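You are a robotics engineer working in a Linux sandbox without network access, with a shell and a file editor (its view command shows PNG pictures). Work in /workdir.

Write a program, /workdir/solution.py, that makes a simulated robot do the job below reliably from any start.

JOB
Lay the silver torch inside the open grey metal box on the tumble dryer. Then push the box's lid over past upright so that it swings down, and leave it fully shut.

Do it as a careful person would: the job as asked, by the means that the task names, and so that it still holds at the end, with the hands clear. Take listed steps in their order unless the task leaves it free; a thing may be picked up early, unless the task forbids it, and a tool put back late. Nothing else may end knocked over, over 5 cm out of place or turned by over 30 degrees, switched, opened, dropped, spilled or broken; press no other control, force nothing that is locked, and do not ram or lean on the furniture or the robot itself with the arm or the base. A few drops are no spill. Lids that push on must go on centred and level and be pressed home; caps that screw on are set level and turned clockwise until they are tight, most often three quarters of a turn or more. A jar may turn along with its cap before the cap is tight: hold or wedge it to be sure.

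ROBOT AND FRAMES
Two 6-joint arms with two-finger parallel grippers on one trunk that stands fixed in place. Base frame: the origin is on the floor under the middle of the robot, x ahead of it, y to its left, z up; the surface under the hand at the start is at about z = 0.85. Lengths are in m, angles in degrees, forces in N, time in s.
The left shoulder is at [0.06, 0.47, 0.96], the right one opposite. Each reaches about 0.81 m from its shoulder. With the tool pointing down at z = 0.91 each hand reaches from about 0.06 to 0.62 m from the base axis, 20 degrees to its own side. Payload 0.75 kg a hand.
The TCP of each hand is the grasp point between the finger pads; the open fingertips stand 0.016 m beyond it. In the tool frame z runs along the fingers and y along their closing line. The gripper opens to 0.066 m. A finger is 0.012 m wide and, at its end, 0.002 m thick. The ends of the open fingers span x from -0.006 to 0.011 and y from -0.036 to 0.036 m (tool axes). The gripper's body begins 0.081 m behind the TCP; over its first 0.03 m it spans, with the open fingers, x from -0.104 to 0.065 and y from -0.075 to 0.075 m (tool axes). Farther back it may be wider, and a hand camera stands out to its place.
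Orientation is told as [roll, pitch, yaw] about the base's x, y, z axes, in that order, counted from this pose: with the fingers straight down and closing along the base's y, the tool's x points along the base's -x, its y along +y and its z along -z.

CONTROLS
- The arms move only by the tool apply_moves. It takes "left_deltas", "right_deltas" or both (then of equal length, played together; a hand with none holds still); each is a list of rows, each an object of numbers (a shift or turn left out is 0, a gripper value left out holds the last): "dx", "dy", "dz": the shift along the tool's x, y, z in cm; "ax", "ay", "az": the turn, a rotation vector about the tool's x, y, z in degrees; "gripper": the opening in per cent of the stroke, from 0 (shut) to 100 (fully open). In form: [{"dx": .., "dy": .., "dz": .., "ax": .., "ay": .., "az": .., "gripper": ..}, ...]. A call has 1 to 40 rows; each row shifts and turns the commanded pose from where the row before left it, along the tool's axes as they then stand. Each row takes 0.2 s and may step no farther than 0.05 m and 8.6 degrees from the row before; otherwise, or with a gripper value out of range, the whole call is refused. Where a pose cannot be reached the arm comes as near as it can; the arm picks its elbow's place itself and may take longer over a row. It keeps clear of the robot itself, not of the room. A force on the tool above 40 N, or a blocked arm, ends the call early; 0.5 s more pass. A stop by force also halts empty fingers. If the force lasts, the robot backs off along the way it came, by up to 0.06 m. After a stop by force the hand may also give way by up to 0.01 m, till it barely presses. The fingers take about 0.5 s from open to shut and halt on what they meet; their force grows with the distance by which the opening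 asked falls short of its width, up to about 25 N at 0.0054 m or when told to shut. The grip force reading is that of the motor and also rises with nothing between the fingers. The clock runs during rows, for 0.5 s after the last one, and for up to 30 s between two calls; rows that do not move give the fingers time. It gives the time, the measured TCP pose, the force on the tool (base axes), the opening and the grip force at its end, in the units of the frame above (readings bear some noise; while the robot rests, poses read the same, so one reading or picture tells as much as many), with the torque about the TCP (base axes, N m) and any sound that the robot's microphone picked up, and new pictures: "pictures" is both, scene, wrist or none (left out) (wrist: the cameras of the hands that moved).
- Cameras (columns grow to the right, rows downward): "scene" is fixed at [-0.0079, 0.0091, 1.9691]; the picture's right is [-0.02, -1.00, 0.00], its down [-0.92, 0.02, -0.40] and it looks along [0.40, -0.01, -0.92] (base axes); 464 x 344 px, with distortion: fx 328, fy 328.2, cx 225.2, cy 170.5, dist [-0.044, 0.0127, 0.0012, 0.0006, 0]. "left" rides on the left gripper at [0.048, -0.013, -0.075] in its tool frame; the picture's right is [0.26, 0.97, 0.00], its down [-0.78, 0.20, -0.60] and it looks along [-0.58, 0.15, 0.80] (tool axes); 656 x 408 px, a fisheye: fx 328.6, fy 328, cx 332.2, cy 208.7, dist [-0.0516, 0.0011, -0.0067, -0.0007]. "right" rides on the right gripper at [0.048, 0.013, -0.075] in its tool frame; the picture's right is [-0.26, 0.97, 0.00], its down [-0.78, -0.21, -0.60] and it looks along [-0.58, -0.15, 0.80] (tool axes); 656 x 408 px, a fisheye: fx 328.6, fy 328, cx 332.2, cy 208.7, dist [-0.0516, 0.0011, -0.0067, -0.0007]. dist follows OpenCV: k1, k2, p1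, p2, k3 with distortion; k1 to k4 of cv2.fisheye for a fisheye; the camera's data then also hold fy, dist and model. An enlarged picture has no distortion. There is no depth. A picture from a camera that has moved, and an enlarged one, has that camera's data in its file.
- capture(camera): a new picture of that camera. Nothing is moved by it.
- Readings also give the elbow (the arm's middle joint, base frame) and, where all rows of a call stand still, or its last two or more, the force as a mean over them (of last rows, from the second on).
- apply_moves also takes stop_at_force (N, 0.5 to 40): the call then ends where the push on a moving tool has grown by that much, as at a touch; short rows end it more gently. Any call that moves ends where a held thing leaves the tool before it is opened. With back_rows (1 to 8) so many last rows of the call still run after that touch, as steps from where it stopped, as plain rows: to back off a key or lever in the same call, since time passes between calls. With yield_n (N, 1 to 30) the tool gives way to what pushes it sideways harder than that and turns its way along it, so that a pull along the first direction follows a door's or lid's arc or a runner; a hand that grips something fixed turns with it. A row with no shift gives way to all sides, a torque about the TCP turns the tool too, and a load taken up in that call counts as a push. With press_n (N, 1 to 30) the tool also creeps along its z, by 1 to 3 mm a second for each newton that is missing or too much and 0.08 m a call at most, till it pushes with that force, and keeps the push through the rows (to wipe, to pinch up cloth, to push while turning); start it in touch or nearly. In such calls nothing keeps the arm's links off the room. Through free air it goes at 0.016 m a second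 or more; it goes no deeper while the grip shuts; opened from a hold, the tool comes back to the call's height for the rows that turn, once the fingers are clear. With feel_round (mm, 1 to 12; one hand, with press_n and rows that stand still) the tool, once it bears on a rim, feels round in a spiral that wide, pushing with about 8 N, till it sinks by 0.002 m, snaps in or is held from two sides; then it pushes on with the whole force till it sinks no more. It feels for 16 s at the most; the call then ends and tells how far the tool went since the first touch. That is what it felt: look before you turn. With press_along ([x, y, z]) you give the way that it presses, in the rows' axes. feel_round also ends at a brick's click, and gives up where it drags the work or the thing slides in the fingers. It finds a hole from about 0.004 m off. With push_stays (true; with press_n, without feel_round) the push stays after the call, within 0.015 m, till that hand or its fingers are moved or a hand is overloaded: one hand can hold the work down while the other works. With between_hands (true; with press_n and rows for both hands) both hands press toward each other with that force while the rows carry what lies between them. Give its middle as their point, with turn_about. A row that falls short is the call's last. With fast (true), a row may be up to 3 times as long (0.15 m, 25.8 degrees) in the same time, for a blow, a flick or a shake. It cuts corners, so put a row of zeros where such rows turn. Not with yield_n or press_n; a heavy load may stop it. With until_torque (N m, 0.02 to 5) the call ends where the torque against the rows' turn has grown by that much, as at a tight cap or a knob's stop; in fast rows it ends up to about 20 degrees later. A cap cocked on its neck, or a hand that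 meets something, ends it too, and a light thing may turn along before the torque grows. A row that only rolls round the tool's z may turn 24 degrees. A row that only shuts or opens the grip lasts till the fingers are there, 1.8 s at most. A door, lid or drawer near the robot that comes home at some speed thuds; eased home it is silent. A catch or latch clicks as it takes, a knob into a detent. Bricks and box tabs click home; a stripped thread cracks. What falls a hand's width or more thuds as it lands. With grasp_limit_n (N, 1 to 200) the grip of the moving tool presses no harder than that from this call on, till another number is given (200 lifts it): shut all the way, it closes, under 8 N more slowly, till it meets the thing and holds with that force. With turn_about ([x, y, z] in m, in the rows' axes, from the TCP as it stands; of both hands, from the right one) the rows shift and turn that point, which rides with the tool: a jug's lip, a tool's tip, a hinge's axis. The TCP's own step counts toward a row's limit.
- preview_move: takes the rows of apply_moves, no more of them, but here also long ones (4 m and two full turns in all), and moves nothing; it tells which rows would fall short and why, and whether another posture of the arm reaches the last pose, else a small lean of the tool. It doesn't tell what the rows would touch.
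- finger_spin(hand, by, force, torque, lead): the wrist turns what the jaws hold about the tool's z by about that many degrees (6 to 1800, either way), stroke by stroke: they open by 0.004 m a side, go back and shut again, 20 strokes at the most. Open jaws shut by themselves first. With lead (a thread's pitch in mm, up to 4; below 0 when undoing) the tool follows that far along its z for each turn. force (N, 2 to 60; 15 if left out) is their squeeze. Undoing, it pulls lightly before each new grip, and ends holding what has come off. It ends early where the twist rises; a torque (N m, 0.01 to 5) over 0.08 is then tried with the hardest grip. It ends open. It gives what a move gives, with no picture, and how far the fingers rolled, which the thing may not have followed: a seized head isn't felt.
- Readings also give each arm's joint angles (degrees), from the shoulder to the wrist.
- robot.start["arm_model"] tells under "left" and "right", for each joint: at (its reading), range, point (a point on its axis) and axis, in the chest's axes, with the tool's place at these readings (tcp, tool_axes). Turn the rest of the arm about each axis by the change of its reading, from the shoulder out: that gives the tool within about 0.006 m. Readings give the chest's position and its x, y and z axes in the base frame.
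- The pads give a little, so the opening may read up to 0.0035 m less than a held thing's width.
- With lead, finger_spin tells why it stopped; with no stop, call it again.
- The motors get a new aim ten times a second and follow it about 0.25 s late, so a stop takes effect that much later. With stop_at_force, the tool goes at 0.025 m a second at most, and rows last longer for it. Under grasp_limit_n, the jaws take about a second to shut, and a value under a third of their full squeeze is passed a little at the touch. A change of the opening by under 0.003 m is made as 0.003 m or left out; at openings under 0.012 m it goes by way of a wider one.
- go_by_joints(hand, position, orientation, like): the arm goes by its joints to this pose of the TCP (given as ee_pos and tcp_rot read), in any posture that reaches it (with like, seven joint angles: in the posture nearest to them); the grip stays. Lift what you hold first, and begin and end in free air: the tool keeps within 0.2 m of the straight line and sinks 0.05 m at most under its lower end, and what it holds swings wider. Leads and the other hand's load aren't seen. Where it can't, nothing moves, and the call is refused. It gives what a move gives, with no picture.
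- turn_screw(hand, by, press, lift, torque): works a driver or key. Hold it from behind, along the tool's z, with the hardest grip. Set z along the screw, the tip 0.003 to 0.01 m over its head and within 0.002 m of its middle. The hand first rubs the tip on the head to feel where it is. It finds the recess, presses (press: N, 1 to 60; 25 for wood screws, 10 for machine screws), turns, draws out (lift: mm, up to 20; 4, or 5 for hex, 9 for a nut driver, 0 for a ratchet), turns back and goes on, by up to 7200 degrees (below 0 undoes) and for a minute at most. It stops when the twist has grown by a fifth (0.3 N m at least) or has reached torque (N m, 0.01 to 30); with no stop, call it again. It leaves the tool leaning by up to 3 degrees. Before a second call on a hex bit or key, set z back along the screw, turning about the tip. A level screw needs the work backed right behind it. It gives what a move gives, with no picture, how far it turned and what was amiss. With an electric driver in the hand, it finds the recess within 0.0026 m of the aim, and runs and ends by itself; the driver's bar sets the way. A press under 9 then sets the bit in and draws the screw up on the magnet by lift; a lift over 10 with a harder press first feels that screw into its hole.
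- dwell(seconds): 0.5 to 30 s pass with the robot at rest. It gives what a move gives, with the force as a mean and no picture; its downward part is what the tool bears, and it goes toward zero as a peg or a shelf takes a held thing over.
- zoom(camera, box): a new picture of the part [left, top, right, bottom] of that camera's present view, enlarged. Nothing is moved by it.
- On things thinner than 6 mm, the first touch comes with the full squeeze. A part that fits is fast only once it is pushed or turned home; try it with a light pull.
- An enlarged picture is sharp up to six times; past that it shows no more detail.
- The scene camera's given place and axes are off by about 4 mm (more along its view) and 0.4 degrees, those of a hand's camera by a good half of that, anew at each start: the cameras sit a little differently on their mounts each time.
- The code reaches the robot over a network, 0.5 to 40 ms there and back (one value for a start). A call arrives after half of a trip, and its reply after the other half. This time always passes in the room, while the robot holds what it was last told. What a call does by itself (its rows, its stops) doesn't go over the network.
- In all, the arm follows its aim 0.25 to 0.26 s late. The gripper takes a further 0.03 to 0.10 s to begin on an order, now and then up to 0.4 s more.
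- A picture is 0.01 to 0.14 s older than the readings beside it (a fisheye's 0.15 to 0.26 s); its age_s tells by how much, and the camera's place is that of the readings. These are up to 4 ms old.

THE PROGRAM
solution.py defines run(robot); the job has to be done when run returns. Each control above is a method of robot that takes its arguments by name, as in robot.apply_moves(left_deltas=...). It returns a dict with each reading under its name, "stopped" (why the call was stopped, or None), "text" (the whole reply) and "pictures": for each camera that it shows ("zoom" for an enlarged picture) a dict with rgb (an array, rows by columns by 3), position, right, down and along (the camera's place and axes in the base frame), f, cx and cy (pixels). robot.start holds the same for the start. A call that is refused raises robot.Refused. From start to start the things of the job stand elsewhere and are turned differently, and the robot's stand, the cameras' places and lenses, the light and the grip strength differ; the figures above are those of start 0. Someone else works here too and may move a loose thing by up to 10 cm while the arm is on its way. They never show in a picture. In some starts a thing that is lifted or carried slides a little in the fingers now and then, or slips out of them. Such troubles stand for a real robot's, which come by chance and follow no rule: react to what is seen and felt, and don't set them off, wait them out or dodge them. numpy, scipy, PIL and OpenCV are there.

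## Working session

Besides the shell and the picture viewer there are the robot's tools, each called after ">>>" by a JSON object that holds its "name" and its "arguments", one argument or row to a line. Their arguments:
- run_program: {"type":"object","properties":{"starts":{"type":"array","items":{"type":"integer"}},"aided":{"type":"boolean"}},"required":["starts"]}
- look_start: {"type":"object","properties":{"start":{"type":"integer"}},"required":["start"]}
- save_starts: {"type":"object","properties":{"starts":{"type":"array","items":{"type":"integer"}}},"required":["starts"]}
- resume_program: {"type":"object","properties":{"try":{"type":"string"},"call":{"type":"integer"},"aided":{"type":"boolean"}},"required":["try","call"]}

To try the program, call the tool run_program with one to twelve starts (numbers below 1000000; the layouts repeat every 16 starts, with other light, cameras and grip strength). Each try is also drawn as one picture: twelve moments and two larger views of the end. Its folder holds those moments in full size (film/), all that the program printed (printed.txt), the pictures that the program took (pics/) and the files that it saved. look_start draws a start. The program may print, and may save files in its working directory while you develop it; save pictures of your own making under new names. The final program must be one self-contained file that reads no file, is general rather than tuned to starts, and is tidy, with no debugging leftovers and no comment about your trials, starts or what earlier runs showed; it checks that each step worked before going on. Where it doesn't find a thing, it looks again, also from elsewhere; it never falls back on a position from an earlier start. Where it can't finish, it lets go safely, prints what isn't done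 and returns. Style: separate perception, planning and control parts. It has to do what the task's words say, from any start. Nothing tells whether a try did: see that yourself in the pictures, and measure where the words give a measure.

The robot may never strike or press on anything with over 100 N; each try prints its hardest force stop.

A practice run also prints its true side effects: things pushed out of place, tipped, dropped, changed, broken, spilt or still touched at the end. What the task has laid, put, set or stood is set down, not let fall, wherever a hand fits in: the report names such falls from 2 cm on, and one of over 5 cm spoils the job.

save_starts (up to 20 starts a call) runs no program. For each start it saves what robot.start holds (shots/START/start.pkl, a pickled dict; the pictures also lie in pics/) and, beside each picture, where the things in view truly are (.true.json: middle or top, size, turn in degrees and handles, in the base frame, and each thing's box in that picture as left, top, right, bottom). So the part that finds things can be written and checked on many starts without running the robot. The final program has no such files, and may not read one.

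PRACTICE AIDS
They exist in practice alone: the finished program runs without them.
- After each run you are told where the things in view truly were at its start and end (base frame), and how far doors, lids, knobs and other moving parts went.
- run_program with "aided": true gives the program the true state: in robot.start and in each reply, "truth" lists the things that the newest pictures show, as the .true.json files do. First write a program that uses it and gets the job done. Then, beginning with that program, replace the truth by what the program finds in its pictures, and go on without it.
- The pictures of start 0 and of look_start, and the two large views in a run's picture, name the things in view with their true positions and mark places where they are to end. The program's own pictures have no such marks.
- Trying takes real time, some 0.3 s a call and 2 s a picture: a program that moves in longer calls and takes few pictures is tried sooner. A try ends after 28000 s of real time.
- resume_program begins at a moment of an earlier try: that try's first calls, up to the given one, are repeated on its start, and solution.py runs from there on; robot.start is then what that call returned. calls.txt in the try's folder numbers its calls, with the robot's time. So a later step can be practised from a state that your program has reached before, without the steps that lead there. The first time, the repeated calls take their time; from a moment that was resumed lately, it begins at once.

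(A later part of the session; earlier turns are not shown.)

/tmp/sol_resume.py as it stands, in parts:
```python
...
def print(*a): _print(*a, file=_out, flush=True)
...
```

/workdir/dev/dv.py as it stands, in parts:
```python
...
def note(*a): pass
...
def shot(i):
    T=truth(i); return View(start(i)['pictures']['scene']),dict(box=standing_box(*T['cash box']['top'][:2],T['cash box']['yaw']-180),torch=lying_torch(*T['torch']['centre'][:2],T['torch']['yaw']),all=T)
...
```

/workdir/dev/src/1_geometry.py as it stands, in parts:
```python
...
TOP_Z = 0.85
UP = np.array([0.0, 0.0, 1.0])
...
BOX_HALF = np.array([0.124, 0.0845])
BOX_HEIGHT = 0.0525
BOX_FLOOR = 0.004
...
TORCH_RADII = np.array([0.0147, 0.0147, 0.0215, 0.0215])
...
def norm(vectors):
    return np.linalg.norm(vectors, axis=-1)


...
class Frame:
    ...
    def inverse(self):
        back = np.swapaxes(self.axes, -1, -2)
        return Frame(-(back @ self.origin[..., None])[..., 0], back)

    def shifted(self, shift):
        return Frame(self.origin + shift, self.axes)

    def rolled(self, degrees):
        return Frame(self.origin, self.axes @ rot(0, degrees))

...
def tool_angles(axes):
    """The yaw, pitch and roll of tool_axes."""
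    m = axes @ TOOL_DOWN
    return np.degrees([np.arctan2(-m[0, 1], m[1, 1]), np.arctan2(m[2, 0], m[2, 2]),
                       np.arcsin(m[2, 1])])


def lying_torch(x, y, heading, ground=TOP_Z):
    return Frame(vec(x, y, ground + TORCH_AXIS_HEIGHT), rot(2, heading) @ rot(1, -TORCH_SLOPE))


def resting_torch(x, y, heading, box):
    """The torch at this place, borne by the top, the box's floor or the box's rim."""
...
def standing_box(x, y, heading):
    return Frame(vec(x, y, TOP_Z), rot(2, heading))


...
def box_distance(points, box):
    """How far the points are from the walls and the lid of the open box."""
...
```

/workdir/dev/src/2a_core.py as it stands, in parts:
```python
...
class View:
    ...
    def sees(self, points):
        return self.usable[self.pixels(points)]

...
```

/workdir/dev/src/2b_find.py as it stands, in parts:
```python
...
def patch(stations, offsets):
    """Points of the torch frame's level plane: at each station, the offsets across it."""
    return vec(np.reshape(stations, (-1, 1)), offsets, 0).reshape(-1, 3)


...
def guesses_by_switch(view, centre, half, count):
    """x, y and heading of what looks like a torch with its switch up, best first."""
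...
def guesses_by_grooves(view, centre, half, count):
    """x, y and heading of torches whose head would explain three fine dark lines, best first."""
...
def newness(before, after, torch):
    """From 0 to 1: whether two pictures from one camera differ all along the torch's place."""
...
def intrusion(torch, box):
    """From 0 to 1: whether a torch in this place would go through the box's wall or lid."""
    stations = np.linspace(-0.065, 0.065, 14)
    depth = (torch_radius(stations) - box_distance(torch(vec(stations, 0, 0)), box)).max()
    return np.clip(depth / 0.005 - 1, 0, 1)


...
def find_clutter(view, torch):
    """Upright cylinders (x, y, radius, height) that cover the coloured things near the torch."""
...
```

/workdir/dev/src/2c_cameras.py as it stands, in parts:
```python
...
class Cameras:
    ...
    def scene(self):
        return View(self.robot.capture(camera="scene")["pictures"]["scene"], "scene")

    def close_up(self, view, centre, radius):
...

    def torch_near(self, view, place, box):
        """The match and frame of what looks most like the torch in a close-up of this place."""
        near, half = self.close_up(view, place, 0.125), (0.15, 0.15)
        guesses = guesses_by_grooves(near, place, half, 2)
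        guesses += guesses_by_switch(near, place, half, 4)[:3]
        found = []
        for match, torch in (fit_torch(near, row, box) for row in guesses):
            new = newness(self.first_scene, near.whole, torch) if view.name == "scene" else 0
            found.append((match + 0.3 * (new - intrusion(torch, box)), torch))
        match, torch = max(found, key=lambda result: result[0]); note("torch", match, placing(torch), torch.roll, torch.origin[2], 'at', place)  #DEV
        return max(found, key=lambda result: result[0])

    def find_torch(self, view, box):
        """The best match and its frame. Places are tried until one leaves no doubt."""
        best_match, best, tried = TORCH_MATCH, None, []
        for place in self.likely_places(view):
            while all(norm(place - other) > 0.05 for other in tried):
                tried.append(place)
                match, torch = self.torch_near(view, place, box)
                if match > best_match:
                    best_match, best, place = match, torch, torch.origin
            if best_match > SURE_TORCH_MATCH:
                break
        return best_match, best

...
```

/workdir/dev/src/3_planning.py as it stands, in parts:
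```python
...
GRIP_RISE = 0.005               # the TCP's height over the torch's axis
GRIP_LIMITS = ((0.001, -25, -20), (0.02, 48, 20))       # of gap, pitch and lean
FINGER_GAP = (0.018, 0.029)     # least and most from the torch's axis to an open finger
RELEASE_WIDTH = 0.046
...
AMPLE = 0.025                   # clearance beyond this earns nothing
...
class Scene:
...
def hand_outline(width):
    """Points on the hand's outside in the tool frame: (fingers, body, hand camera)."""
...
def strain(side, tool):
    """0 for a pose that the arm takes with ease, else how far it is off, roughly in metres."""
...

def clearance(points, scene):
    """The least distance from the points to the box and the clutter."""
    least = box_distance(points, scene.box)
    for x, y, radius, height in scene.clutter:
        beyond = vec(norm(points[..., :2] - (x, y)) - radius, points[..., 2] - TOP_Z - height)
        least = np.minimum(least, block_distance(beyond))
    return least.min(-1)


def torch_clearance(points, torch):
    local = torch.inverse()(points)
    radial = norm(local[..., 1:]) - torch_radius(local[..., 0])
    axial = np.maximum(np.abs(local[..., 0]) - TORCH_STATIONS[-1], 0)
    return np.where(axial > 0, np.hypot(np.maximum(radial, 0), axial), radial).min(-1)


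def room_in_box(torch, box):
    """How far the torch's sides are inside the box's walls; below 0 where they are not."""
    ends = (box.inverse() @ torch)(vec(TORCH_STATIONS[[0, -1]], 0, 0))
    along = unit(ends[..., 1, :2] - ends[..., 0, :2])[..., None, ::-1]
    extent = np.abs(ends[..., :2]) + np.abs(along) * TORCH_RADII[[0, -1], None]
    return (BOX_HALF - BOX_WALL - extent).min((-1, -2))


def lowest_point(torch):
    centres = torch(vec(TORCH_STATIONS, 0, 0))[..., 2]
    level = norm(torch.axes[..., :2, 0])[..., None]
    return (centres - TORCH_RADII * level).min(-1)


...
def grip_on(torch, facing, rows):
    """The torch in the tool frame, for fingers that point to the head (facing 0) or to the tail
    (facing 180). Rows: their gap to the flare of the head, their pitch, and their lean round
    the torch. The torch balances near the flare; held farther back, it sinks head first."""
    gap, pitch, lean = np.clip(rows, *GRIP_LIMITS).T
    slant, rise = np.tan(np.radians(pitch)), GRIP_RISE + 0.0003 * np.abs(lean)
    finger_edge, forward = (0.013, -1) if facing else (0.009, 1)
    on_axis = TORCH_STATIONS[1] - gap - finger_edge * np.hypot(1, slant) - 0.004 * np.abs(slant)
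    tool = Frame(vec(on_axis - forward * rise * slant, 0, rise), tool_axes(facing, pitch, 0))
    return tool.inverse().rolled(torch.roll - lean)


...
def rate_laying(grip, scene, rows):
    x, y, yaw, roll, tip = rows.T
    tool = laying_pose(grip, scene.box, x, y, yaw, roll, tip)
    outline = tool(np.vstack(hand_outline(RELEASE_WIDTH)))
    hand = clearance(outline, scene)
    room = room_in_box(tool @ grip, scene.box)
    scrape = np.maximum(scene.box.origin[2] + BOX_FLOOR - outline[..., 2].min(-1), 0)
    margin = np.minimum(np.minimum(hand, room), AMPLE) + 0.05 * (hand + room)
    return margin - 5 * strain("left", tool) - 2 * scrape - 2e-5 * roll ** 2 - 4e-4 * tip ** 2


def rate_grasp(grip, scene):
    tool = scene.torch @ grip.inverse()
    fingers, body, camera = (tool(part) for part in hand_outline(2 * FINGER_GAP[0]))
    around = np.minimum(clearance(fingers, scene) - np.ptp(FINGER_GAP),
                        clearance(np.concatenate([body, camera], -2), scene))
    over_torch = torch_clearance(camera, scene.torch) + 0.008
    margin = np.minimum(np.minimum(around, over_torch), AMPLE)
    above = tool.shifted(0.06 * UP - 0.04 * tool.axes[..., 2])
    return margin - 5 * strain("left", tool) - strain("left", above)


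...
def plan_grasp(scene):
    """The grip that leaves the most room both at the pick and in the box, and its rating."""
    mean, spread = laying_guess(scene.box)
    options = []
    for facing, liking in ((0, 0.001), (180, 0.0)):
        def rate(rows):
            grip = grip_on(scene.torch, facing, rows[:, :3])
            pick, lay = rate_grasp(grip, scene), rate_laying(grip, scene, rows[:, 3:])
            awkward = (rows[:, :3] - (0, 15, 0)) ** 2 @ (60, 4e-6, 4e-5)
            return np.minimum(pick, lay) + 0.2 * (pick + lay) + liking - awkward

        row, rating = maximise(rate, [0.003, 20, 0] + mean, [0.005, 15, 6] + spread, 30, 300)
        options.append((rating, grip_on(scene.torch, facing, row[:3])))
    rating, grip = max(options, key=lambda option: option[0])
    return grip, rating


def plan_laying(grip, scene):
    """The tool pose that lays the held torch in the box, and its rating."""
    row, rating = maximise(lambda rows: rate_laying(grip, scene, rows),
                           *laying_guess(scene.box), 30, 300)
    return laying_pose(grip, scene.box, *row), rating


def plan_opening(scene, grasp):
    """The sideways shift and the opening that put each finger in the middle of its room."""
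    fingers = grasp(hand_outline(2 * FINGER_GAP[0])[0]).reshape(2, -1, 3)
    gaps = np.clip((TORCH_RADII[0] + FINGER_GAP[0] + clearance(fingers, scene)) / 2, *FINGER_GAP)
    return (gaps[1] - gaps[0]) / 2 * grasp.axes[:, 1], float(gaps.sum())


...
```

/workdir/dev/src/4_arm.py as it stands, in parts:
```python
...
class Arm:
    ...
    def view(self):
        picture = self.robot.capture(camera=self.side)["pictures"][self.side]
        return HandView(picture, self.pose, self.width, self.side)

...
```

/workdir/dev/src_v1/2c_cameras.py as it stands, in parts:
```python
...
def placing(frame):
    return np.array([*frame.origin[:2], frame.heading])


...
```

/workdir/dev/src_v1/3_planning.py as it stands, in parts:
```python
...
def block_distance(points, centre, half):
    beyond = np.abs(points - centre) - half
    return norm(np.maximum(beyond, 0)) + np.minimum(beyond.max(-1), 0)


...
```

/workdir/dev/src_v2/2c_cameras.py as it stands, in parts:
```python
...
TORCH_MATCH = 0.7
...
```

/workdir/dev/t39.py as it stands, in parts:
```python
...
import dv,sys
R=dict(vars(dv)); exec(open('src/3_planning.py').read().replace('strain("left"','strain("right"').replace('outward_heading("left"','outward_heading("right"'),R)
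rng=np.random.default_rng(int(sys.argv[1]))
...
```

View /tmp/a.png

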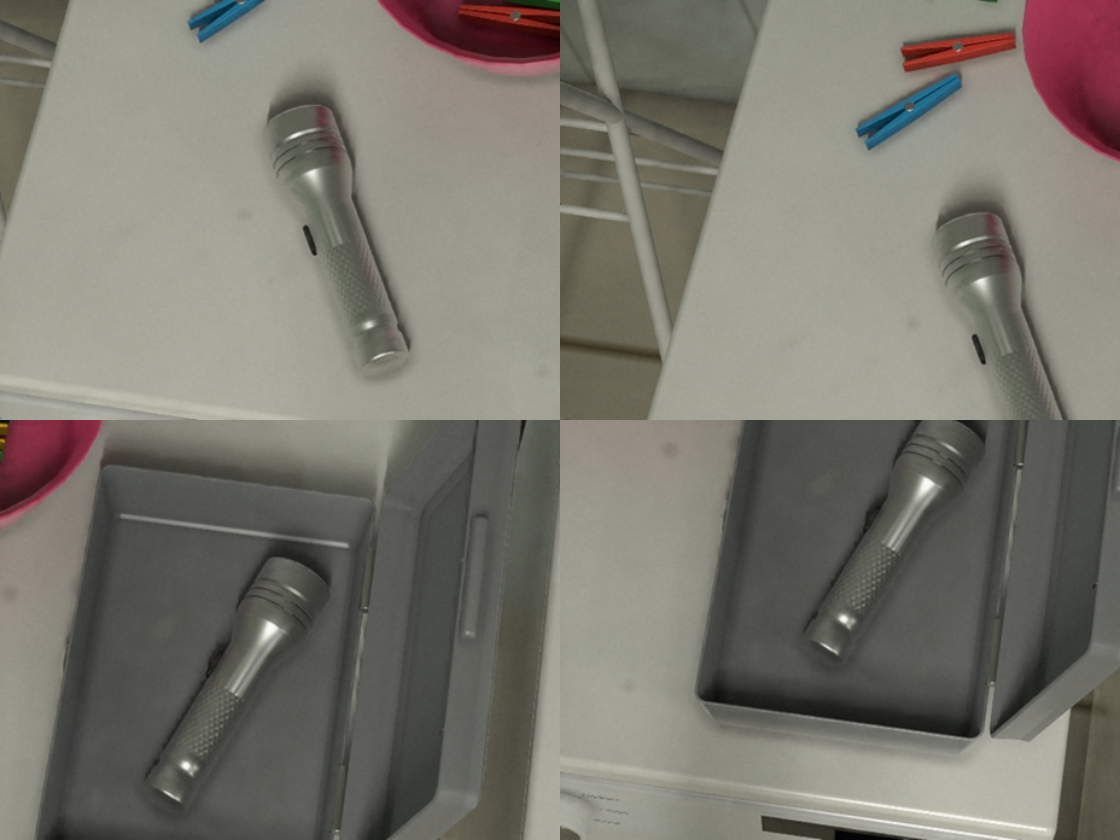

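```bash
cd /workdir/dev && cp src/3_planning.py /tmp/plan_old.py && python - <<'E'
def sub(path, pairs):
    s = open(path).read()
    for a, b in pairs:
        assert s.count(a) == 1, (path, a, s.count(a))
        s = s.replace(a, b)
    open(path, 'w').write(s)
sub('src/3_planning.py', [
("((0.001, -25, -20), (0.02, 48, 20))", "((0.001, -25, -45), (0.02, 48, 45))"),
("GRIP_RISE + 0.0003 * np.abs(lean)", "GRIP_RISE + 0.00012 * np.abs(lean)"),
('''def clearance(points, scene):
    """The least distance from the points to the box and the clutter."""
    least = box_distance(points, scene.box)
''', '''def clearance(tool, part, scene):
    """The least distance from a part of the hand to the box and the clutter. It is below 0
    where the part reaches into a thing, or past a wall that the TCP is not behind."""
    points, in_box = tool(part), scene.box.inverse() @ tool
    local = in_box(part)
    outside, tcp_outside = (block_distance(np.abs(place[..., :2]) - BOX_HALF)
                            for place in (local, in_box.origin[..., None, :]))
    past_wall = np.minimum(-outside * np.sign(tcp_outside), BOX_HEIGHT - local[..., 2])
    least = np.where(past_wall > 0, -past_wall, box_distance(points, scene.box))
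'''),
('''    outline = tool(np.vstack(hand_outline(RELEASE_WIDTH)))
    hand = clearance(outline, scene)
    room = room_in_box(tool @ grip, scene.box)
    scrape = np.maximum(scene.box.origin[2] + BOX_FLOOR - outline[..., 2].min(-1), 0)
''', '''    outline = np.vstack(hand_outline(RELEASE_WIDTH))
    hand = clearance(tool, outline, scene)
    room = room_in_box(tool @ grip, scene.box)
    scrape = np.maximum(TOP_Z + BOX_FLOOR - tool(outline)[..., 2].min(-1), 0)
'''),
('''    fingers, body, camera = (tool(part) for part in hand_outline(2 * FINGER_GAP[0]))
    around = np.minimum(clearance(fingers, scene) - np.ptp(FINGER_GAP),
                        clearance(np.concatenate([body, camera], -2), scene))
    over_torch = torch_clearance(camera, scene.torch) + 0.008
    margin = np.minimum(np.minimum(around, over_torch), AMPLE)
    above = tool.shifted(0.06 * UP - 0.04 * tool.axes[..., 2])
    return margin - 5 * strain("left", tool) - strain("left", above)
''', '''    fingers, body, camera = hand_outline(2 * FINGER_GAP[0])
    bulk = np.vstack([body, camera])
    at_fingers = clearance(tool, fingers, scene)
    at_bulk = np.min([clearance(tool, bulk, scene), tool(bulk)[..., 2].min(-1) - TOP_Z - BOX_FLOOR,
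                      torch_clearance(tool(camera), scene.torch) + 0.008], 0)
    margin = np.minimum(np.minimum(at_fingers - np.ptp(FINGER_GAP), at_bulk), AMPLE)
    overlap = np.maximum(-np.minimum(at_fingers, at_bulk), 0)
    above = tool.shifted(0.06 * UP - 0.04 * tool.axes[..., 2])
    return margin - 4 * overlap - 5 * strain("left", tool) - strain("left", above)
'''),
('''    fingers = grasp(hand_outline(2 * FINGER_GAP[0])[0]).reshape(2, -1, 3)
    gaps = np.clip((TORCH_RADII[0] + FINGER_GAP[0] + clearance(fingers, scene)) / 2, *FINGER_GAP)
''', '''    gaps = []
    for side, finger in zip((-1, 1), np.split(hand_outline(2 * FINGER_GAP[0])[0], 2)):
        midway = (TORCH_RADII[0] + FINGER_GAP[0] + clearance(grasp, finger, scene)) / 2
        over_ground = grasp(finger)[:, 2].min() - lowest_point(scene.torch)
        to_ground = FINGER_GAP[0] + 0.003 + over_ground / max(-side * grasp.axes[2, 1], 0.001)
        gaps.append(np.clip(min(midway, to_ground), *FINGER_GAP))
'''),
("float(gaps.sum())", "float(sum(gaps))"),
('''        options.append((rating, grip_on(scene.torch, facing, row[:3])))
    rating, grip = max(options, key=lambda option: option[0])
    return grip, rating
''', '''        options.append((rating, grip_on(scene.torch, facing, row[:3])))
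    _, grip = max(options, key=lambda option: option[0])
    return grip, min(rate_grasp(grip, scene), plan_laying(grip, scene)[1])
'''),
("(rows[:, :3] - (0, 15, 0)) ** 2 @ (60, 4e-6, 4e-5)", "(rows[:, :3] - (0, 15, 0)) ** 2 @ (60, 4e-6, 3e-5)"),
("[0.005, 15, 6] + spread", "[0.005, 15, 12] + spread"),
])
sub('src/2c_cameras.py', [
('''    def torch_near(self, view, place, box):
        """The match and frame of what looks most like the torch in a close-up of this place."""
        near, half = self.close_up(view, place, 0.125), (0.15, 0.15)
        guesses = guesses_by_grooves(near, place, half, 2)
        guesses += guesses_by_switch(near, place, half, 4)[:3]
        found = []
        for match, torch in (fit_torch(near, row, box) for row in guesses):
            new = newness(self.first_scene, near.whole, torch) if view.name == "scene" else 0
            found.append((match + 0.3 * (new - intrusion(torch, box)), torch))
        match, torch = max(found, key=lambda result: result[0]); note("torch", match, placing(torch), torch.roll, torch.origin[2], 'at', place)  #DEV
        return max(found, key=lambda result: result[0])
''', '''    def torch_in(self, near, place, box):
        """The match and frame of what looks most like the torch in a close-up of this place."""
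        guesses = guesses_by_grooves(near, place, (0.15, 0.15), 2)
        guesses += guesses_by_switch(near, place, (0.15, 0.15), 4)[:3]
        found = []
        for match, torch in (fit_torch(near, row, box) for row in guesses):
            new = newness(self.first_scene, near.whole, torch) if near.name == "scene" else 0
            found.append((match + 0.3 * (new - intrusion(torch, box)), torch))
        return max(found, key=lambda result: result[0])

    def torch_near(self, view, place, box):
        """As torch_in, with a second close-up where the first one cuts the torch off."""
        for _ in range(2):
            near = self.close_up(view, place, 0.125)
            match, torch = self.torch_in(near, place, box)
            place = torch.origin
            if match < TORCH_MATCH - 0.1 or near.sees(torch(patch((-0.09, 0.09), (-0.02, 0.02)))).all():
                break
            note("cut off", match, placing(torch))
        note("torch", match, placing(torch), torch.roll, torch.origin[2])
        return match, torch
'''),
('''            while all(norm(place - other) > 0.05 for other in tried):
                tried.append(place)
                match, torch = self.torch_near(view, place, box)
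                if match > best_match:
                    best_match, best, place = match, torch, torch.origin
''', '''            if any(norm(place - other) < 0.05 for other in tried):
                continue
            match, torch = self.torch_near(view, place, box)
            tried.append(place)
            if match > best_match:
                best_match, best = match, torch
'''),
])
s=open('src/2c_cameras.py').read()
s=s.replace('''            place = torch.origin
            if match < TORCH_MATCH - 0.1 or near.sees(torch(patch((-0.09, 0.09), (-0.02, 0.02)))).all():
''','''            place, corners = torch.origin, torch(patch((-0.09, 0.09), (-0.02, 0.02)))
            if match < TORCH_MATCH - 0.1 or near.sees(corners).all():
''')
open('src/2c_cameras.py','w').write(s)
E
cat > t38.py <<'E'
from dv import *
import dv,sys
old=dict(vars(dv)); exec(open('/tmp/plan_old.py').read(),old)
def tell(ns,scene):
    g,r=ns['plan_grasp'](scene); tool=scene.torch@g.inverse(); tcp=g.inverse(); z=tcp.axes[:,2]
    lay,rl=ns['plan_laying'](g,scene); a,o=ns['plan_opening'](scene,tool)
    return 'grasp %5.1f lay %5.1f ang %s %s open %.0f/%.0f'%(1000*ns['rate_grasp'](g,scene),1000*rl,np.round(tool_angles(tool.axes)).astype(int),np.round(tool_angles(lay.axes)).astype(int),1000*o,1000*a@tool.axes[:,1])
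if sys.argv[1]=='0':
  for i in range(16):
    v,T=shot(i); tor=T['torch'].rolled(-18); sc=Scene(T['box'],tor,find_clutter(v,tor))
    print(i,tell(old,sc),'|',tell(vars(dv),sc),flush=True)
else:
  box=standing_box(0.545,-0.059,0)
  for tor in (lying_torch(0.526,-0.113,-179,0.854).rolled(100),resting_torch(0.544,-0.014,56,box).rolled(87),lying_torch(0.547,0.06,179.6).rolled(-18),
     *[lying_torch(0.545,-0.059+y,h,0.854) for y,h in ((-.044,-8),(-.043,176),(.007,25),(-.02,210),(.011,32),(.058,0),(0.058,180),(-.06,0))]):
    print(np.round(placing(tor),3),tell(vars(dv),Scene(box,tor,[(0.70,0.131,0.095,0.075)])),flush=True)
E
python t38.py 0 > /tmp/o0 & python t38.py 1 > /tmp/o1; wait; cat /tmp/o0 /tmp/o1
```

```text
0 grasp  25.0 lay  27.1 ang [84 27  0] [-20  28  -4] open 58/0 | grasp  25.0 lay  27.1 ang [84 27  0] [-20  28  -4] open 58/0
1 grasp  25.0 lay  28.4 ang [-139   18    0] [ 0 18 -1] open 58/0 | grasp  25.0 lay  28.4 ang [-139   18    0] [ 0 18 -1] open 58/0
2 grasp  25.0 lay  27.4 ang [-110   20    0] [-30  20   1] open 58/0 | grasp  25.0 lay  27.5 ang [-110   20    0] [-30  20   1] open 58/0
3 grasp  25.0 lay  28.4 ang [68 18  0] [ 0 18  0] open 58/0 | grasp  25.0 lay  28.4 ang [68 18  0] [ 0 18  0] open 58/0
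4 grasp  20.9 lay  20.9 ang [-120   37    3] [-26  38  -3] open 58/0 | grasp  20.5 lay  20.5 ang [-120   37   -1] [-26  38  -3] open 58/0
5 grasp  25.0 lay  27.1 ang [-80  27   0] [-20  28  -4] open 58/0 | grasp  25.0 lay  27.1 ang [-80  27   0] [-20  28  -4] open 58/0
6 grasp  25.0 lay  25.0 ang [36 39  0] [-21  40   1] open 58/0 | grasp  25.0 lay  25.0 ang [36 39  0] [-21  40   1] open 58/0
7 grasp  25.0 lay  28.4 ang [-160   18    0] [ 0 18  0] open 58/0 | grasp  25.0 lay  28.4 ang [-160   18    0] [ 0 18  0] open 58/0
8 grasp  25.0 lay  22.3 ang [-129   41   -1] [-24  42   1] open 58/0 | grasp  25.0 lay  22.2 ang [-129   41   -1] [-24  42   1] open 58/0
9 grasp  25.0 lay  27.1 ang [-87  27   0] [-20  28  -4] open 58/0 | grasp  25.0 lay  27.1 ang [-87  27   0] [-20  28  -4] open 58/0
10 grasp  25.0 lay  27.1 ang [-68  27   0] [-20  28  -4] open 58/0 | grasp  25.0 lay  27.1 ang [-68  27   0] [-20  28  -4] open 58/0
11 grasp  24.4 lay  10.1 ang [-6 34  5] [-39  33   1] open 58/0 | grasp  18.3 lay  14.7 ang [-6 45  1] [-33  46  -1] open 58/0
12 grasp  25.0 lay  27.3 ang [-43  21   0] [-30  21   2] open 58/0 | grasp  25.0 lay  27.3 ang [-43  21   0] [-30  21   2] open 58/0
13 grasp  25.0 lay  28.4 ang [14 18  0] [ 0 18  0] open 58/0 | grasp  25.0 lay  28.4 ang [14 18  0] [ 0 18  0] open 58/0
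14 grasp  16.7 lay  16.7 ang [ 17  25 -15] [-37  27  -3] open 58/0 | grasp  20.5 lay  20.5 ang [-163   25   19] [-36  27   3] open 57/1
15 grasp  24.4 lay  10.1 ang [-4 34  5] [-39  33   1] open 58/0 | grasp  18.3 lay  14.7 ang [-4 45 -1] [-33  46  -1] open 58/0
[ 5.26e-01 -1.13e-01 -1.79e+02] grasp  -3.2 lay   6.7 ang [  4  29 -44] [-38  33  -4] open 40/-0
[ 5.44e-01 -1.40e-02  5.60e+01] grasp  -4.9 lay   0.8 ang [-141    0   34] [-27  28  -7] open 48/5
[5.470e-01 6.000e-02 1.796e+02] grasp -10.6 lay   8.4 ang [ 0 30 -8] [-48  32   0] open 47/6
[ 0.545 -0.103 -8.   ] grasp   5.7 lay  16.7 ang [-10  52 -30] [-27  52   4] open 46/-2
[ 5.45e-01 -1.02e-01  1.76e+02] grasp   7.3 lay  14.4 ang [ -2  44 -38] [-30  46  -5] open 46/-2
[ 0.545 -0.052 25.   ] grasp   0.0 lay  15.7 ang [ 22  49 -40] [-27  49  -1] open 49/-5
[ 5.45e-01 -7.90e-02 -1.50e+02] grasp  -4.9 lay  -5.7 ang [ 33  17 -44] [  1  19 -14] open 50/-4
[ 0.545 -0.048 32.   ] grasp   0.0 lay  12.0 ang [ 29  44 -43] [-28  44  -8] open 48/-5
[ 0.545 -0.001  0.   ] grasp -71.5 lay   8.7 ang [ 0 37 -7] [-41  36   2] open 47/-6
[ 5.45e-01 -1.00e-03  1.80e+02] grasp -67.4 lay   9.9 ang [ 0 38 -6] [-40  36   2] open 47/-6
[ 0.545 -0.119  0.   ] grasp  -9.3 lay  14.9 ang [ -3  49 -43] [-26  48  -3] open 37/1
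```

```bash
cd /workdir; ls; ls dev dev/src; wc -l dev/src/*.py; cat dev/build.sh dev/final.sh
```

```text
__pycache__
dev
pics
runs
shots
solution.py
start0
dev:
aided1.py
brief.sh
build.sh
calls.py
comhook.py
common.py
devlog.py
drophook.py
dv.py
feas.py
final.sh
final_018.py
g.py
lib0.py
ov.py
replay.py
resumehook.py
same.py
show.py
src
src_v1
src_v2
t1.py
t10.py
t11.py
t12.py
t13.py
t14.py
t15.py
t16.py
t17.py
t18.py
t19.py
t2.py
t20.py
t21.py
t22.py
t23.py
t24.py
t25.py
t26.py
t27.py
t28.py
t3.py
t30.py
t31.py
t32.py
t33.py
t34.py
t35.py
t36.py
t37.py
t38.py
t39.py
t4.py
t40.py
t41.py
t5.py
t6.py
t7.py
t8.py
t9.py
tp.py
tplan.py
tplan2.py

dev/src:
1_geometry.py
2a_core.py
2b_find.py
2c_cameras.py
3_planning.py
4_arm.py
5_job.py
  193 dev/src/1_geometry.py
  266 dev/src/2a_core.py
  280 dev/src/2b_find.py
  155 dev/src/2c_cameras.py
  263 dev/src/3_planning.py
  172 dev/src/4_arm.py
  243 dev/src/5_job.py
 1572 total
cd /workdir/dev; cat src/*.py $1 devlog.py > ../solution.py; python -m pyflakes ../solution.py 2>/dev/null || python -m py_compile ../solution.py
cd /workdir/dev; cat src/*.py | grep -v -E '^\s*note\(|#DEV' > ../solution.py; python -m py_compile ../solution.py; awk 'length>100{print "long", FNR, length}' ../solution.py; grep -n "note\b" ../solution.py; wc -l ../solution.py
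```

```bash
cd /workdir; cat dev/src/1_geometry.py dev/src/2a_core.py
```

```text
"""Lay the torch in the open box on the dryer, then tip the box's lid shut.

The file has four parts: geometry, perception, planning and control. The scene
camera finds the things, the hand cameras place them against the fingers, the left
hand moves the torch and the right hand pushes the lid. Units: metres and degrees.
"""
from contextlib import suppress
from dataclasses import dataclass, replace
from functools import reduce

import cv2
import numpy as np

# ======================================================================================
# Geometry: shapes of the things and of the hand, and shared mathematics
# ======================================================================================

TOP_Z = 0.85
UP = np.array([0.0, 0.0, 1.0])
TOOL_DOWN = np.diag([-1.0, 1.0, -1.0])
STROKE = 0.066                      # the gripper's widest opening
CLUTTER_HEIGHTS = (0.012, 0.075)    # of small things such as pegs, and of a basket

# Box frame: x along the hinge, y from the hinge to the lock, origin under its middle.
BOX_HALF = np.array([0.124, 0.0845])
BOX_HEIGHT = 0.0525
BOX_FLOOR = 0.004
BOX_WALL = 0.002
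HINGE = np.array([0.0, -0.0855, 0.0535])
LID_DEPTH = 0.024
LID_OPEN = 105.0

# Torch frame: x along its axis towards the head, z up, origin in its middle.
TORCH_STATIONS = np.array([-0.083, 0.023, 0.045, 0.083])
TORCH_RADII = np.array([0.0147, 0.0147, 0.0215, 0.0215])
TORCH_BALANCE = 0.016   # station of its centre of mass
TORCH_SLOPE = 3.2       # how its axis rises to the head on level ground
TORCH_AXIS_HEIGHT = 0.0195
GROOVES = np.array([0.052, 0.058, 0.0645])      # stations of the rings round its head
SWITCH = np.array([0.009, 0.0, 0.016])
SWITCH_HALF = (0.009, 0.0055)
USUAL_ROLL = -18.0      # how far round from the top the switch is, unless the torch has rolled


def rot(axis, degrees):
    """Rotation matrices about axis 0, 1 or 2, for a number or an array of angles."""
    angle = np.radians(np.asarray(degrees, float))
    i, j = (axis + 1) % 3, (axis + 2) % 3
    matrix = np.zeros(angle.shape + (3, 3))
    matrix[..., axis, axis] = 1
    matrix[..., i, i] = matrix[..., j, j] = np.cos(angle)
    matrix[..., j, i] = np.sin(angle)
    matrix[..., i, j] = -np.sin(angle)
    return matrix


def wrap(degrees):
    return (degrees + 180.0) % 360.0 - 180.0


def norm(vectors):
    return np.linalg.norm(vectors, axis=-1)


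def unit(vectors):
    return vectors / np.maximum(norm(vectors), 1e-12)[..., None]


def vec(*parts):
    """Vectors from their components, which may be numbers or arrays."""
    return np.stack(np.broadcast_arrays(*parts), -1).astype(float)


def rotation_vector(matrix):
    return np.degrees(cv2.Rodrigues(matrix)[0].ravel())


@dataclass(frozen=True)
class Frame:
    """A rigid placement, or a batch of them along leading axes."""
    origin: np.ndarray
    axes: np.ndarray

    def __call__(self, points):
        return points @ np.swapaxes(self.axes, -1, -2) + self.origin[..., None, :]

    def __matmul__(self, inner):
        shift = (self.axes @ inner.origin[..., None])[..., 0]
        return Frame(self.origin + shift, self.axes @ inner.axes)

    def inverse(self):
        back = np.swapaxes(self.axes, -1, -2)
        return Frame(-(back @ self.origin[..., None])[..., 0], back)

    def shifted(self, shift):
        return Frame(self.origin + shift, self.axes)

    def rolled(self, degrees):
        return Frame(self.origin, self.axes @ rot(0, degrees))

    @property
    def roll(self):
        return np.degrees(np.arctan2(self.axes[..., 2, 1], self.axes[..., 2, 2]))

    @property
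    def heading(self):
        return np.degrees(np.arctan2(self.axes[..., 1, 0], self.axes[..., 0, 0]))


def tool_axes(yaw, pitch, roll):
    """Tool pointing down, then pitched towards the heading `yaw` and rolled about it."""
    return rot(2, yaw) @ rot(0, roll) @ rot(1, -np.asarray(pitch)) @ TOOL_DOWN


def tool_angles(axes):
    """The yaw, pitch and roll of tool_axes."""
    m = axes @ TOOL_DOWN
    return np.degrees([np.arctan2(-m[0, 1], m[1, 1]), np.arctan2(m[2, 0], m[2, 2]),
                       np.arcsin(m[2, 1])])


def lying_torch(x, y, heading, ground=TOP_Z):
    return Frame(vec(x, y, ground + TORCH_AXIS_HEIGHT), rot(2, heading) @ rot(1, -TORCH_SLOPE))


def resting_torch(x, y, heading, box):
    """The torch at this place, borne by the top, the box's floor or the box's rim."""
    stations = np.linspace(-0.081, 0.081, 55)
    local = (box.inverse() @ lying_torch(x, y, heading))(vec(stations, 0, 0))
    inward = (BOX_HALF - np.abs(local[:, :2])).min(-1)
    ground = np.where(inward > 0, BOX_FLOOR, 0.0)
    if inward.max() > 0.008 and inward.min() < -0.004:
        ground[np.abs(inward) < 0.003] = BOX_HEIGHT
    height = TOP_Z + ground + torch_radius(stations)
    behind = stations < TORCH_BALANCE
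    tail, head = np.ix_(np.flatnonzero(behind), np.flatnonzero(~behind))
    slope = (height[head] - height[tail]) / (stations[head] - stations[tail])
    middle = height[tail] - slope * stations[tail]
    best = np.unravel_index((middle + slope * TORCH_BALANCE).argmax(), slope.shape)
    rise = np.degrees(np.arctan(slope[best]))
    return Frame(vec(x, y, middle[best]), rot(2, heading) @ rot(1, -rise))


def standing_box(x, y, heading):
    return Frame(vec(x, y, TOP_Z), rot(2, heading))


def placing(frame):
    """The x, y and heading of a frame."""
    return np.array([*frame.origin[:2], frame.heading])


def lid_frame(angle):
    """The lid in the box frame; at angle 0 its points have their box coordinates."""
    turn = rot(0, angle)
    return Frame(HINGE - turn @ HINGE, turn)


def torch_radius(station):
    return np.interp(station, TORCH_STATIONS, TORCH_RADII)


def block_distance(beyond):
    """The distance to a block, from how far a point lies beyond each pair of its faces."""
    return norm(np.maximum(beyond, 0)) + np.minimum(beyond.max(-1), 0)


def box_distance(points, box):
    """How far the points are from the walls and the lid of the open box."""
    local = box.inverse()(points)
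    aside = np.abs(block_distance(np.abs(local[..., :2]) - BOX_HALF + BOX_WALL / 2)) - BOX_WALL / 2
    walls = np.hypot(aside, np.maximum(local[..., 2] - BOX_HEIGHT, 0))
    in_lid = lid_frame(LID_OPEN).inverse()(local) - UP * (HINGE[2] + LID_DEPTH / 2)
    return np.minimum(walls, block_distance(np.abs(in_lid) - (*BOX_HALF, LID_DEPTH / 2)))


def maximise(score, mean, spread, rounds=25, count=400):
    """Cross-entropy search. `score` rates an array of parameter rows at once."""
    random = np.random.default_rng(0)
    mean, root = np.asarray(mean, float), np.diag(np.asarray(spread, float))
    best, best_value = mean, -np.inf
    for tries in [8 * count] + [count] * rounds:
        rows = mean + random.standard_normal((tries, len(mean))) @ root.T
        rows[0] = best
        values = score(rows)
        elite = rows[np.argsort(-values)[:count // 8]]
        best, best_value = elite[0], values.max()
        scatter = (elite - mean).T @ (elite - mean) / len(elite)
        root = np.linalg.cholesky(0.75 * scatter + 0.25 * root @ root.T)
        mean = elite.mean(0)
    return best, best_value


# ======================================================================================
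# Perception: the shapes of the box and the torch are fitted to the edges in pictures
# ======================================================================================

DIRECTIONS = 16
WORK_CENTRE = np.array([0.52, 0.12, TOP_Z])     # the part of the top that is searched
WORK_HALF = np.array([0.32, 0.48])
BIAS_SPREAD = (0.008, 0.008, 0.008, 3, 3, 3)    # how far a hand may be from where it is read

# The least matches that count as having found a thing
BOX_MATCH = 0.22
GREY_SHARE = 0.7
OPEN_LID_MATCH = 0.28
TORCH_MATCH = 0.7
SURE_TORCH_MATCH = 0.9
HAND_BOX_MATCH = 0.28
HAND_TORCH_MATCH = 0.28


# ---- Pictures ------------------------------------------------------------------------

class EdgeMap:
    """For each direction, how well each pixel agrees with an edge that brightens that way."""

    def __init__(self, rgb, usable):
        self.light = cv2.GaussianBlur(np.log(rgb.astype(np.float32).mean(-1) + 12), (0, 0), 1.0)
        gx = cv2.Sobel(self.light, cv2.CV_32F, 1, 0, scale=1 / 8)
        gy = cv2.Sobel(self.light, cv2.CV_32F, 0, 1, scale=1 / 8)
        size = np.hypot(gx, gy) + 1e-6
        self.detail = cv2.GaussianBlur(size ** 2 / (size ** 2 + 0.02 ** 2), (0, 0), 1.0)
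        rows, columns = np.indices(size.shape, np.float32)
        beside = [cv2.remap(size, columns + sign * gx / size, rows + sign * gy / size,
                            cv2.INTER_LINEAR) for sign in (-1, 1)]
        faint = max(3 * np.median(size[usable]), 0.008) if usable.any() else 1
        self.strength = (size >= np.maximum(*beside)) * usable * size / (size + 2 * faint)
        self.angle = np.degrees(np.arctan2(gy, gx))
        self.levels = {}

    def level(self, blur):
        """The maps of all directions blurred by so many pixels, and the side of their cells."""
        cell = max(int(blur / 3 + 0.9), 1)
        if blur not in self.levels:
            size = [side // cell + (side % cell > 0) for side in self.angle.shape]
            maps = np.empty((DIRECTIONS, *size), np.float32)
            for index in range(DIRECTIONS):
                agreeing = np.exp(-(wrap(self.angle - index * 360 / DIRECTIONS) / 24) ** 2)
                coarse = cv2.resize(self.strength * agreeing, size[::-1],
                                    interpolation=cv2.INTER_AREA)
                maps[index] = np.tanh(cv2.GaussianBlur(coarse, (0, 0), blur / cell) * blur * 3.2)
            maps -= maps.mean(0)
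            self.levels[blur] = maps.astype(np.float16)
        return self.levels[blur], cell


@dataclass(frozen=True)
class Outline:
    """Edge samples of a thing. Seen along a ray, the side towards ray x tangent should be
    the brighter one; `reverse` is what an edge of the opposite sense counts."""
    points: np.ndarray
    tangents: np.ndarray
    weight: np.ndarray
    reverse: np.ndarray

    @staticmethod
    def join(parts):
        columns = [(points, np.broadcast_to(tangents, points.shape),
                    np.broadcast_to(weight, len(points)), np.broadcast_to(reverse, len(points)))
                   for points, tangents, weight, reverse in parts]
        return Outline(*(np.concatenate(column) for column in zip(*columns)))

    def only(self, keep):
        return Outline(self.points[keep], self.tangents[keep],
                       self.weight[keep], self.reverse[keep])


class View:
    """A picture with its camera. An enlarged picture knows the whole that it is part of."""

    def __init__(self, picture, name=None, whole=None):
        self.picture, self.rgb = picture, picture["rgb"]
        self.name, self.whole = name, whole
        self.camera = Frame(np.array(picture["position"]),
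                            np.column_stack([picture[k] for k in ("right", "down", "along")]))
        self.usable = np.zeros(self.rgb.shape[:2], bool)
        self.usable[3:-3, 3:-3] = True
        self._edges = None

    @property
    def edges(self):
        self._edges = self._edges or EdgeMap(self.rgb, self.usable)
        return self._edges

    def project(self, points):
        p = self.picture
        x, y, z = np.moveaxis((points - self.camera.origin) @ self.camera.axes, -1, 0)
        if p.get("model") == "fisheye":
            off_axis = np.maximum(np.hypot(x, y), 1e-9)
            angle = np.minimum(np.arctan2(off_axis, z), 1.4)
            scale = angle * np.polyval([*p["dist"][::-1], 1], angle ** 2) / off_axis
            a, b = x * scale, y * scale
        else:
            a, b = x / z, y / z
            if p.get("model") == "radial":
                k1, k2, p1, p2, k3 = p["dist"]
                r2 = a * a + b * b
                gain = np.polyval([k3, k2, k1, 1], r2)
                a, b = (a * gain + 2 * p1 * a * b + p2 * (r2 + 2 * a * a),
                        b * gain + 2 * p2 * a * b + p1 * (r2 + 2 * b * b))
        return vec(p["cx"] + p["f"] * a, p["cy"] + p.get("fy", p["f"]) * b)

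    def pixels(self, points):
        height, width = self.usable.shape
        u, v = np.moveaxis(np.round(self.project(points)).astype(int), -1, 0)
        return np.clip(v, 0, height - 1), np.clip(u, 0, width - 1)

    def sees(self, points):
        return self.usable[self.pixels(points)]

    def directions(self, outline, frame):
        """Which of the edge map's directions each sample of the placed outline has."""
        step = (self.project(frame(outline.points + 0.001 * outline.tangents))
                - self.project(frame(outline.points)))
        angle = np.degrees(np.arctan2(step[..., 1], step[..., 0])) + 90
        return np.round(angle * DIRECTIONS / 360).astype(int) % DIRECTIONS

    def cover(self, points, margin):
        """The part of the picture that the points span."""
        hull = cv2.convexHull(np.round(self.project(points)).astype(np.int32))
        cover = np.zeros(self.usable.shape, np.uint8)
        cv2.fillConvexPoly(cover, hull, 1)
        cv2.polylines(cover, [hull], True, 1, 2 * margin)
        return cover > 0

    def matcher(self, outline, near, blur):
        """A function that rates placements of the outline, all close to `near`, from 0 to 1."""
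        outline = outline.only(self.sees(near(outline.points)))
        index = self.directions(outline, near)
        opposite = (index + DIRECTIONS // 2) % DIRECTIONS
        maps, cell = self.edges.level(blur)
        weight = outline.weight / max(outline.weight.sum(), 10)

        def rate(frames):
            v, u = (pixel // cell for pixel in self.pixels(frames(outline.points)))
            return np.maximum(maps[index, v, u], outline.reverse * maps[opposite, v, u]) @ weight

        return rate

    def from_above(self, centre, half, cell):
        """The level area round `centre` as a camera in the same place would see it, if it
        looked straight down. A thing then keeps its look wherever it lies in the area."""
        x, y = (np.arange(c + h, c - h, -cell) for c, h in zip(centre, half))
        grid = vec(x[:, None], y, centre[2])
        u, v = np.moveaxis(self.project(grid).astype(np.float32), -1, 0)
        rgb = cv2.remap(self.rgb, u, v, cv2.INTER_CUBIC, borderMode=cv2.BORDER_REPLICATE)
        eye = self.camera.origin
        plan = View({"rgb": rgb, "position": eye, "right": (0, -1, 0), "down": (-1, 0, 0),
                     "along": (0, 0, -1), "f": (eye[2] - centre[2]) / cell,
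                     "cx": (y[0] - eye[1]) / cell, "cy": (x[0] - eye[0]) / cell})
        plan.usable &= self.sees(grid)
        return plan, grid


class HandView(View):
    """A hand camera's picture, without the fingers and the dark rim of the lens."""

    def __init__(self, picture, tool, width, name=None):
        super().__init__(picture, name)
        self.tool = tool
        rows, columns = np.indices(self.usable.shape)
        off_centre = np.hypot(columns - picture["cx"], rows - picture["cy"])
        self.usable &= off_centre < 0.95 * picture["f"]
        fingers = np.zeros(self.usable.shape, bool)
        for side in (-1, 1):
            finger = [(x, side * (width / 2 + y), 0.016 - 0.062 * f)
                      for f in np.linspace(0, 1.4, 12)
                      for x in (-0.006 - 0.022 * f, 0.011 + 0.019 * min(f, 1))
                      for y in (0, 0.002 + 0.03 * f)]
            fingers |= self.cover(tool(np.array(finger)), 9)
        grey = cv2.GaussianBlur(self.rgb.mean(-1), (0, 0), 1.5)
        black = fingers & (grey < 1.5 * np.percentile(grey[fingers & self.usable], 35) + 6)
        self.usable &= cv2.dilate(black.astype(np.uint8), np.ones((11, 11))) == 0


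# ---- How the things look -------------------------------------------------------------

def rectangle_edges(half, z):
    """Points and tangents round a level rectangle, without its rounded corners."""
    points, tangents = [], []
    for axis, sign in ((0, 1), (0, -1), (1, 1), (1, -1)):
        reach = half[axis] - 0.012
        along = np.linspace(-reach, reach, int(2 * reach / 0.008) + 1)
        points.append(vec(along, sign * half[1], z) if axis == 0 else vec(sign * half[0], along, z))
        tangents.append(np.tile(np.eye(3)[axis] * (sign if axis == 0 else -sign), (len(along), 1)))
    return np.concatenate(points), np.concatenate(tangents)


def shell_hit(eye, rays, closed_z, open_z):
    """Distance along each ray to a tray with the box's footprint; infinite where it misses."""
    low, high = vec(*-BOX_HALF, min(closed_z, open_z)), vec(*BOX_HALF, max(closed_z, open_z))
    nearest = np.full(len(rays), np.inf)
    for axis, place in ((0, low[0]), (0, high[0]), (1, low[1]), (1, high[1]), (2, closed_z)):
        distance = (place - eye[axis]) / (rays[:, axis] + 1e-12)
        hit = eye + distance[:, None] * rays
        inside = ((hit > low - 1e-6) & (hit < high + 1e-6)).all(-1) & (distance > 0)
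        nearest = np.where(inside, np.minimum(nearest, distance), nearest)
    return nearest


def box_outline(eye, lid_only=False):
    """The edges of the open box that can be seen from `eye`, in the box frame."""
    lid, lid_top = lid_frame(LID_OPEN), HINGE[2] + LID_DEPTH
    eye_in_lid = lid.inverse()(eye[None])[0]
    parts = [] if lid_only else [(*rectangle_edges(BOX_HALF, BOX_HEIGHT), 1.3, 1),
                                 (*rectangle_edges(BOX_HALF - 0.002, 0.001), 0.25, 1),
                                 (*rectangle_edges(BOX_HALF - 0.005, BOX_FLOOR), 0.8, 1)]
    for z in (HINGE[2], lid_top):
        points, tangents = rectangle_edges(BOX_HALF, z)
        parts.append((lid(points), tangents @ lid.axes.T, 1, 1))
    edges = Outline.join(parts)

    def first_hit(points):
        rays = unit(points - eye)
        return np.minimum(shell_hit(eye, rays, BOX_FLOOR, BOX_HEIGHT),
                          shell_hit(eye_in_lid, rays @ lid.axes, lid_top, HINGE[2]))

    aside = 0.004 * unit(np.cross(edges.points - eye, edges.tangents))
    free = [np.isinf(first_hit(edges.points + sign * aside)) for sign in (1, -1)]
    against_room = free[0] != free[1]
    tangents = np.where((against_room & free[1])[:, None], -edges.tangents, edges.tangents)
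    outline = Outline(edges.points, tangents, edges.weight * np.where(against_room, 1, 0.75),
                      np.where(against_room, 0.5, 1))
    return outline.only(first_hit(edges.points) > norm(edges.points - eye) - 0.003)


def shows_switch(eye, within=73):
    return abs(np.degrees(np.arctan2(eye[1], eye[2] - SWITCH[2]))) < within


def torch_outline(eye):
    """The edges of the torch that can be seen from `eye`, in the torch frame."""
    axis = np.array([1.0, 0, 0])
    towards = unit(eye * (0, 1, 1))
    across = np.cross(axis, towards)
    parts = []
    stations = np.linspace(-0.078, 0.08, 40)
    flare = (torch_radius(stations + 0.001) - torch_radius(stations - 0.001)) / 0.002
    radii = torch_radius(stations)
    lean = np.clip((radii + flare * (eye[0] - stations)) / norm(eye[1:]), -0.95, 0.95)[:, None]
    for side in (-1, 1):
        outward = lean * towards + side * np.sqrt(1 - lean ** 2) * across
        parts.append((stations[:, None] * axis + radii[:, None] * outward,
                      axis + flare[:, None] * outward, 1 + (stations > TORCH_STATIONS[1]) * 0.5, 1))
    angles = np.radians(np.linspace(-60, 60, 8))[:, None]
    outward = np.cos(angles) * towards + np.sin(angles) * across
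    for station in (-0.082, -0.064, *GROOVES, 0.083):
        end = abs(station) > 0.08
        rim = -outward if end and (eye[0] - station) * station > 0 else outward
        parts.append((station * axis + torch_radius(station) * rim, np.cross(axis, rim),
                      1 if end else 0.3, 1))
    for side in (-1, 1) if shows_switch(eye) else ():
        long = vec(np.linspace(-0.006, 0.006, 5), side * SWITCH_HALF[1], 0)
        short = vec(side * SWITCH_HALF[0], np.linspace(-0.003, 0.003, 3), 0)
        parts += [(SWITCH + long, -side * axis, 2, 0), (SWITCH + short, (0, side, 0), 2, 0)]
    return Outline.join(parts)
```

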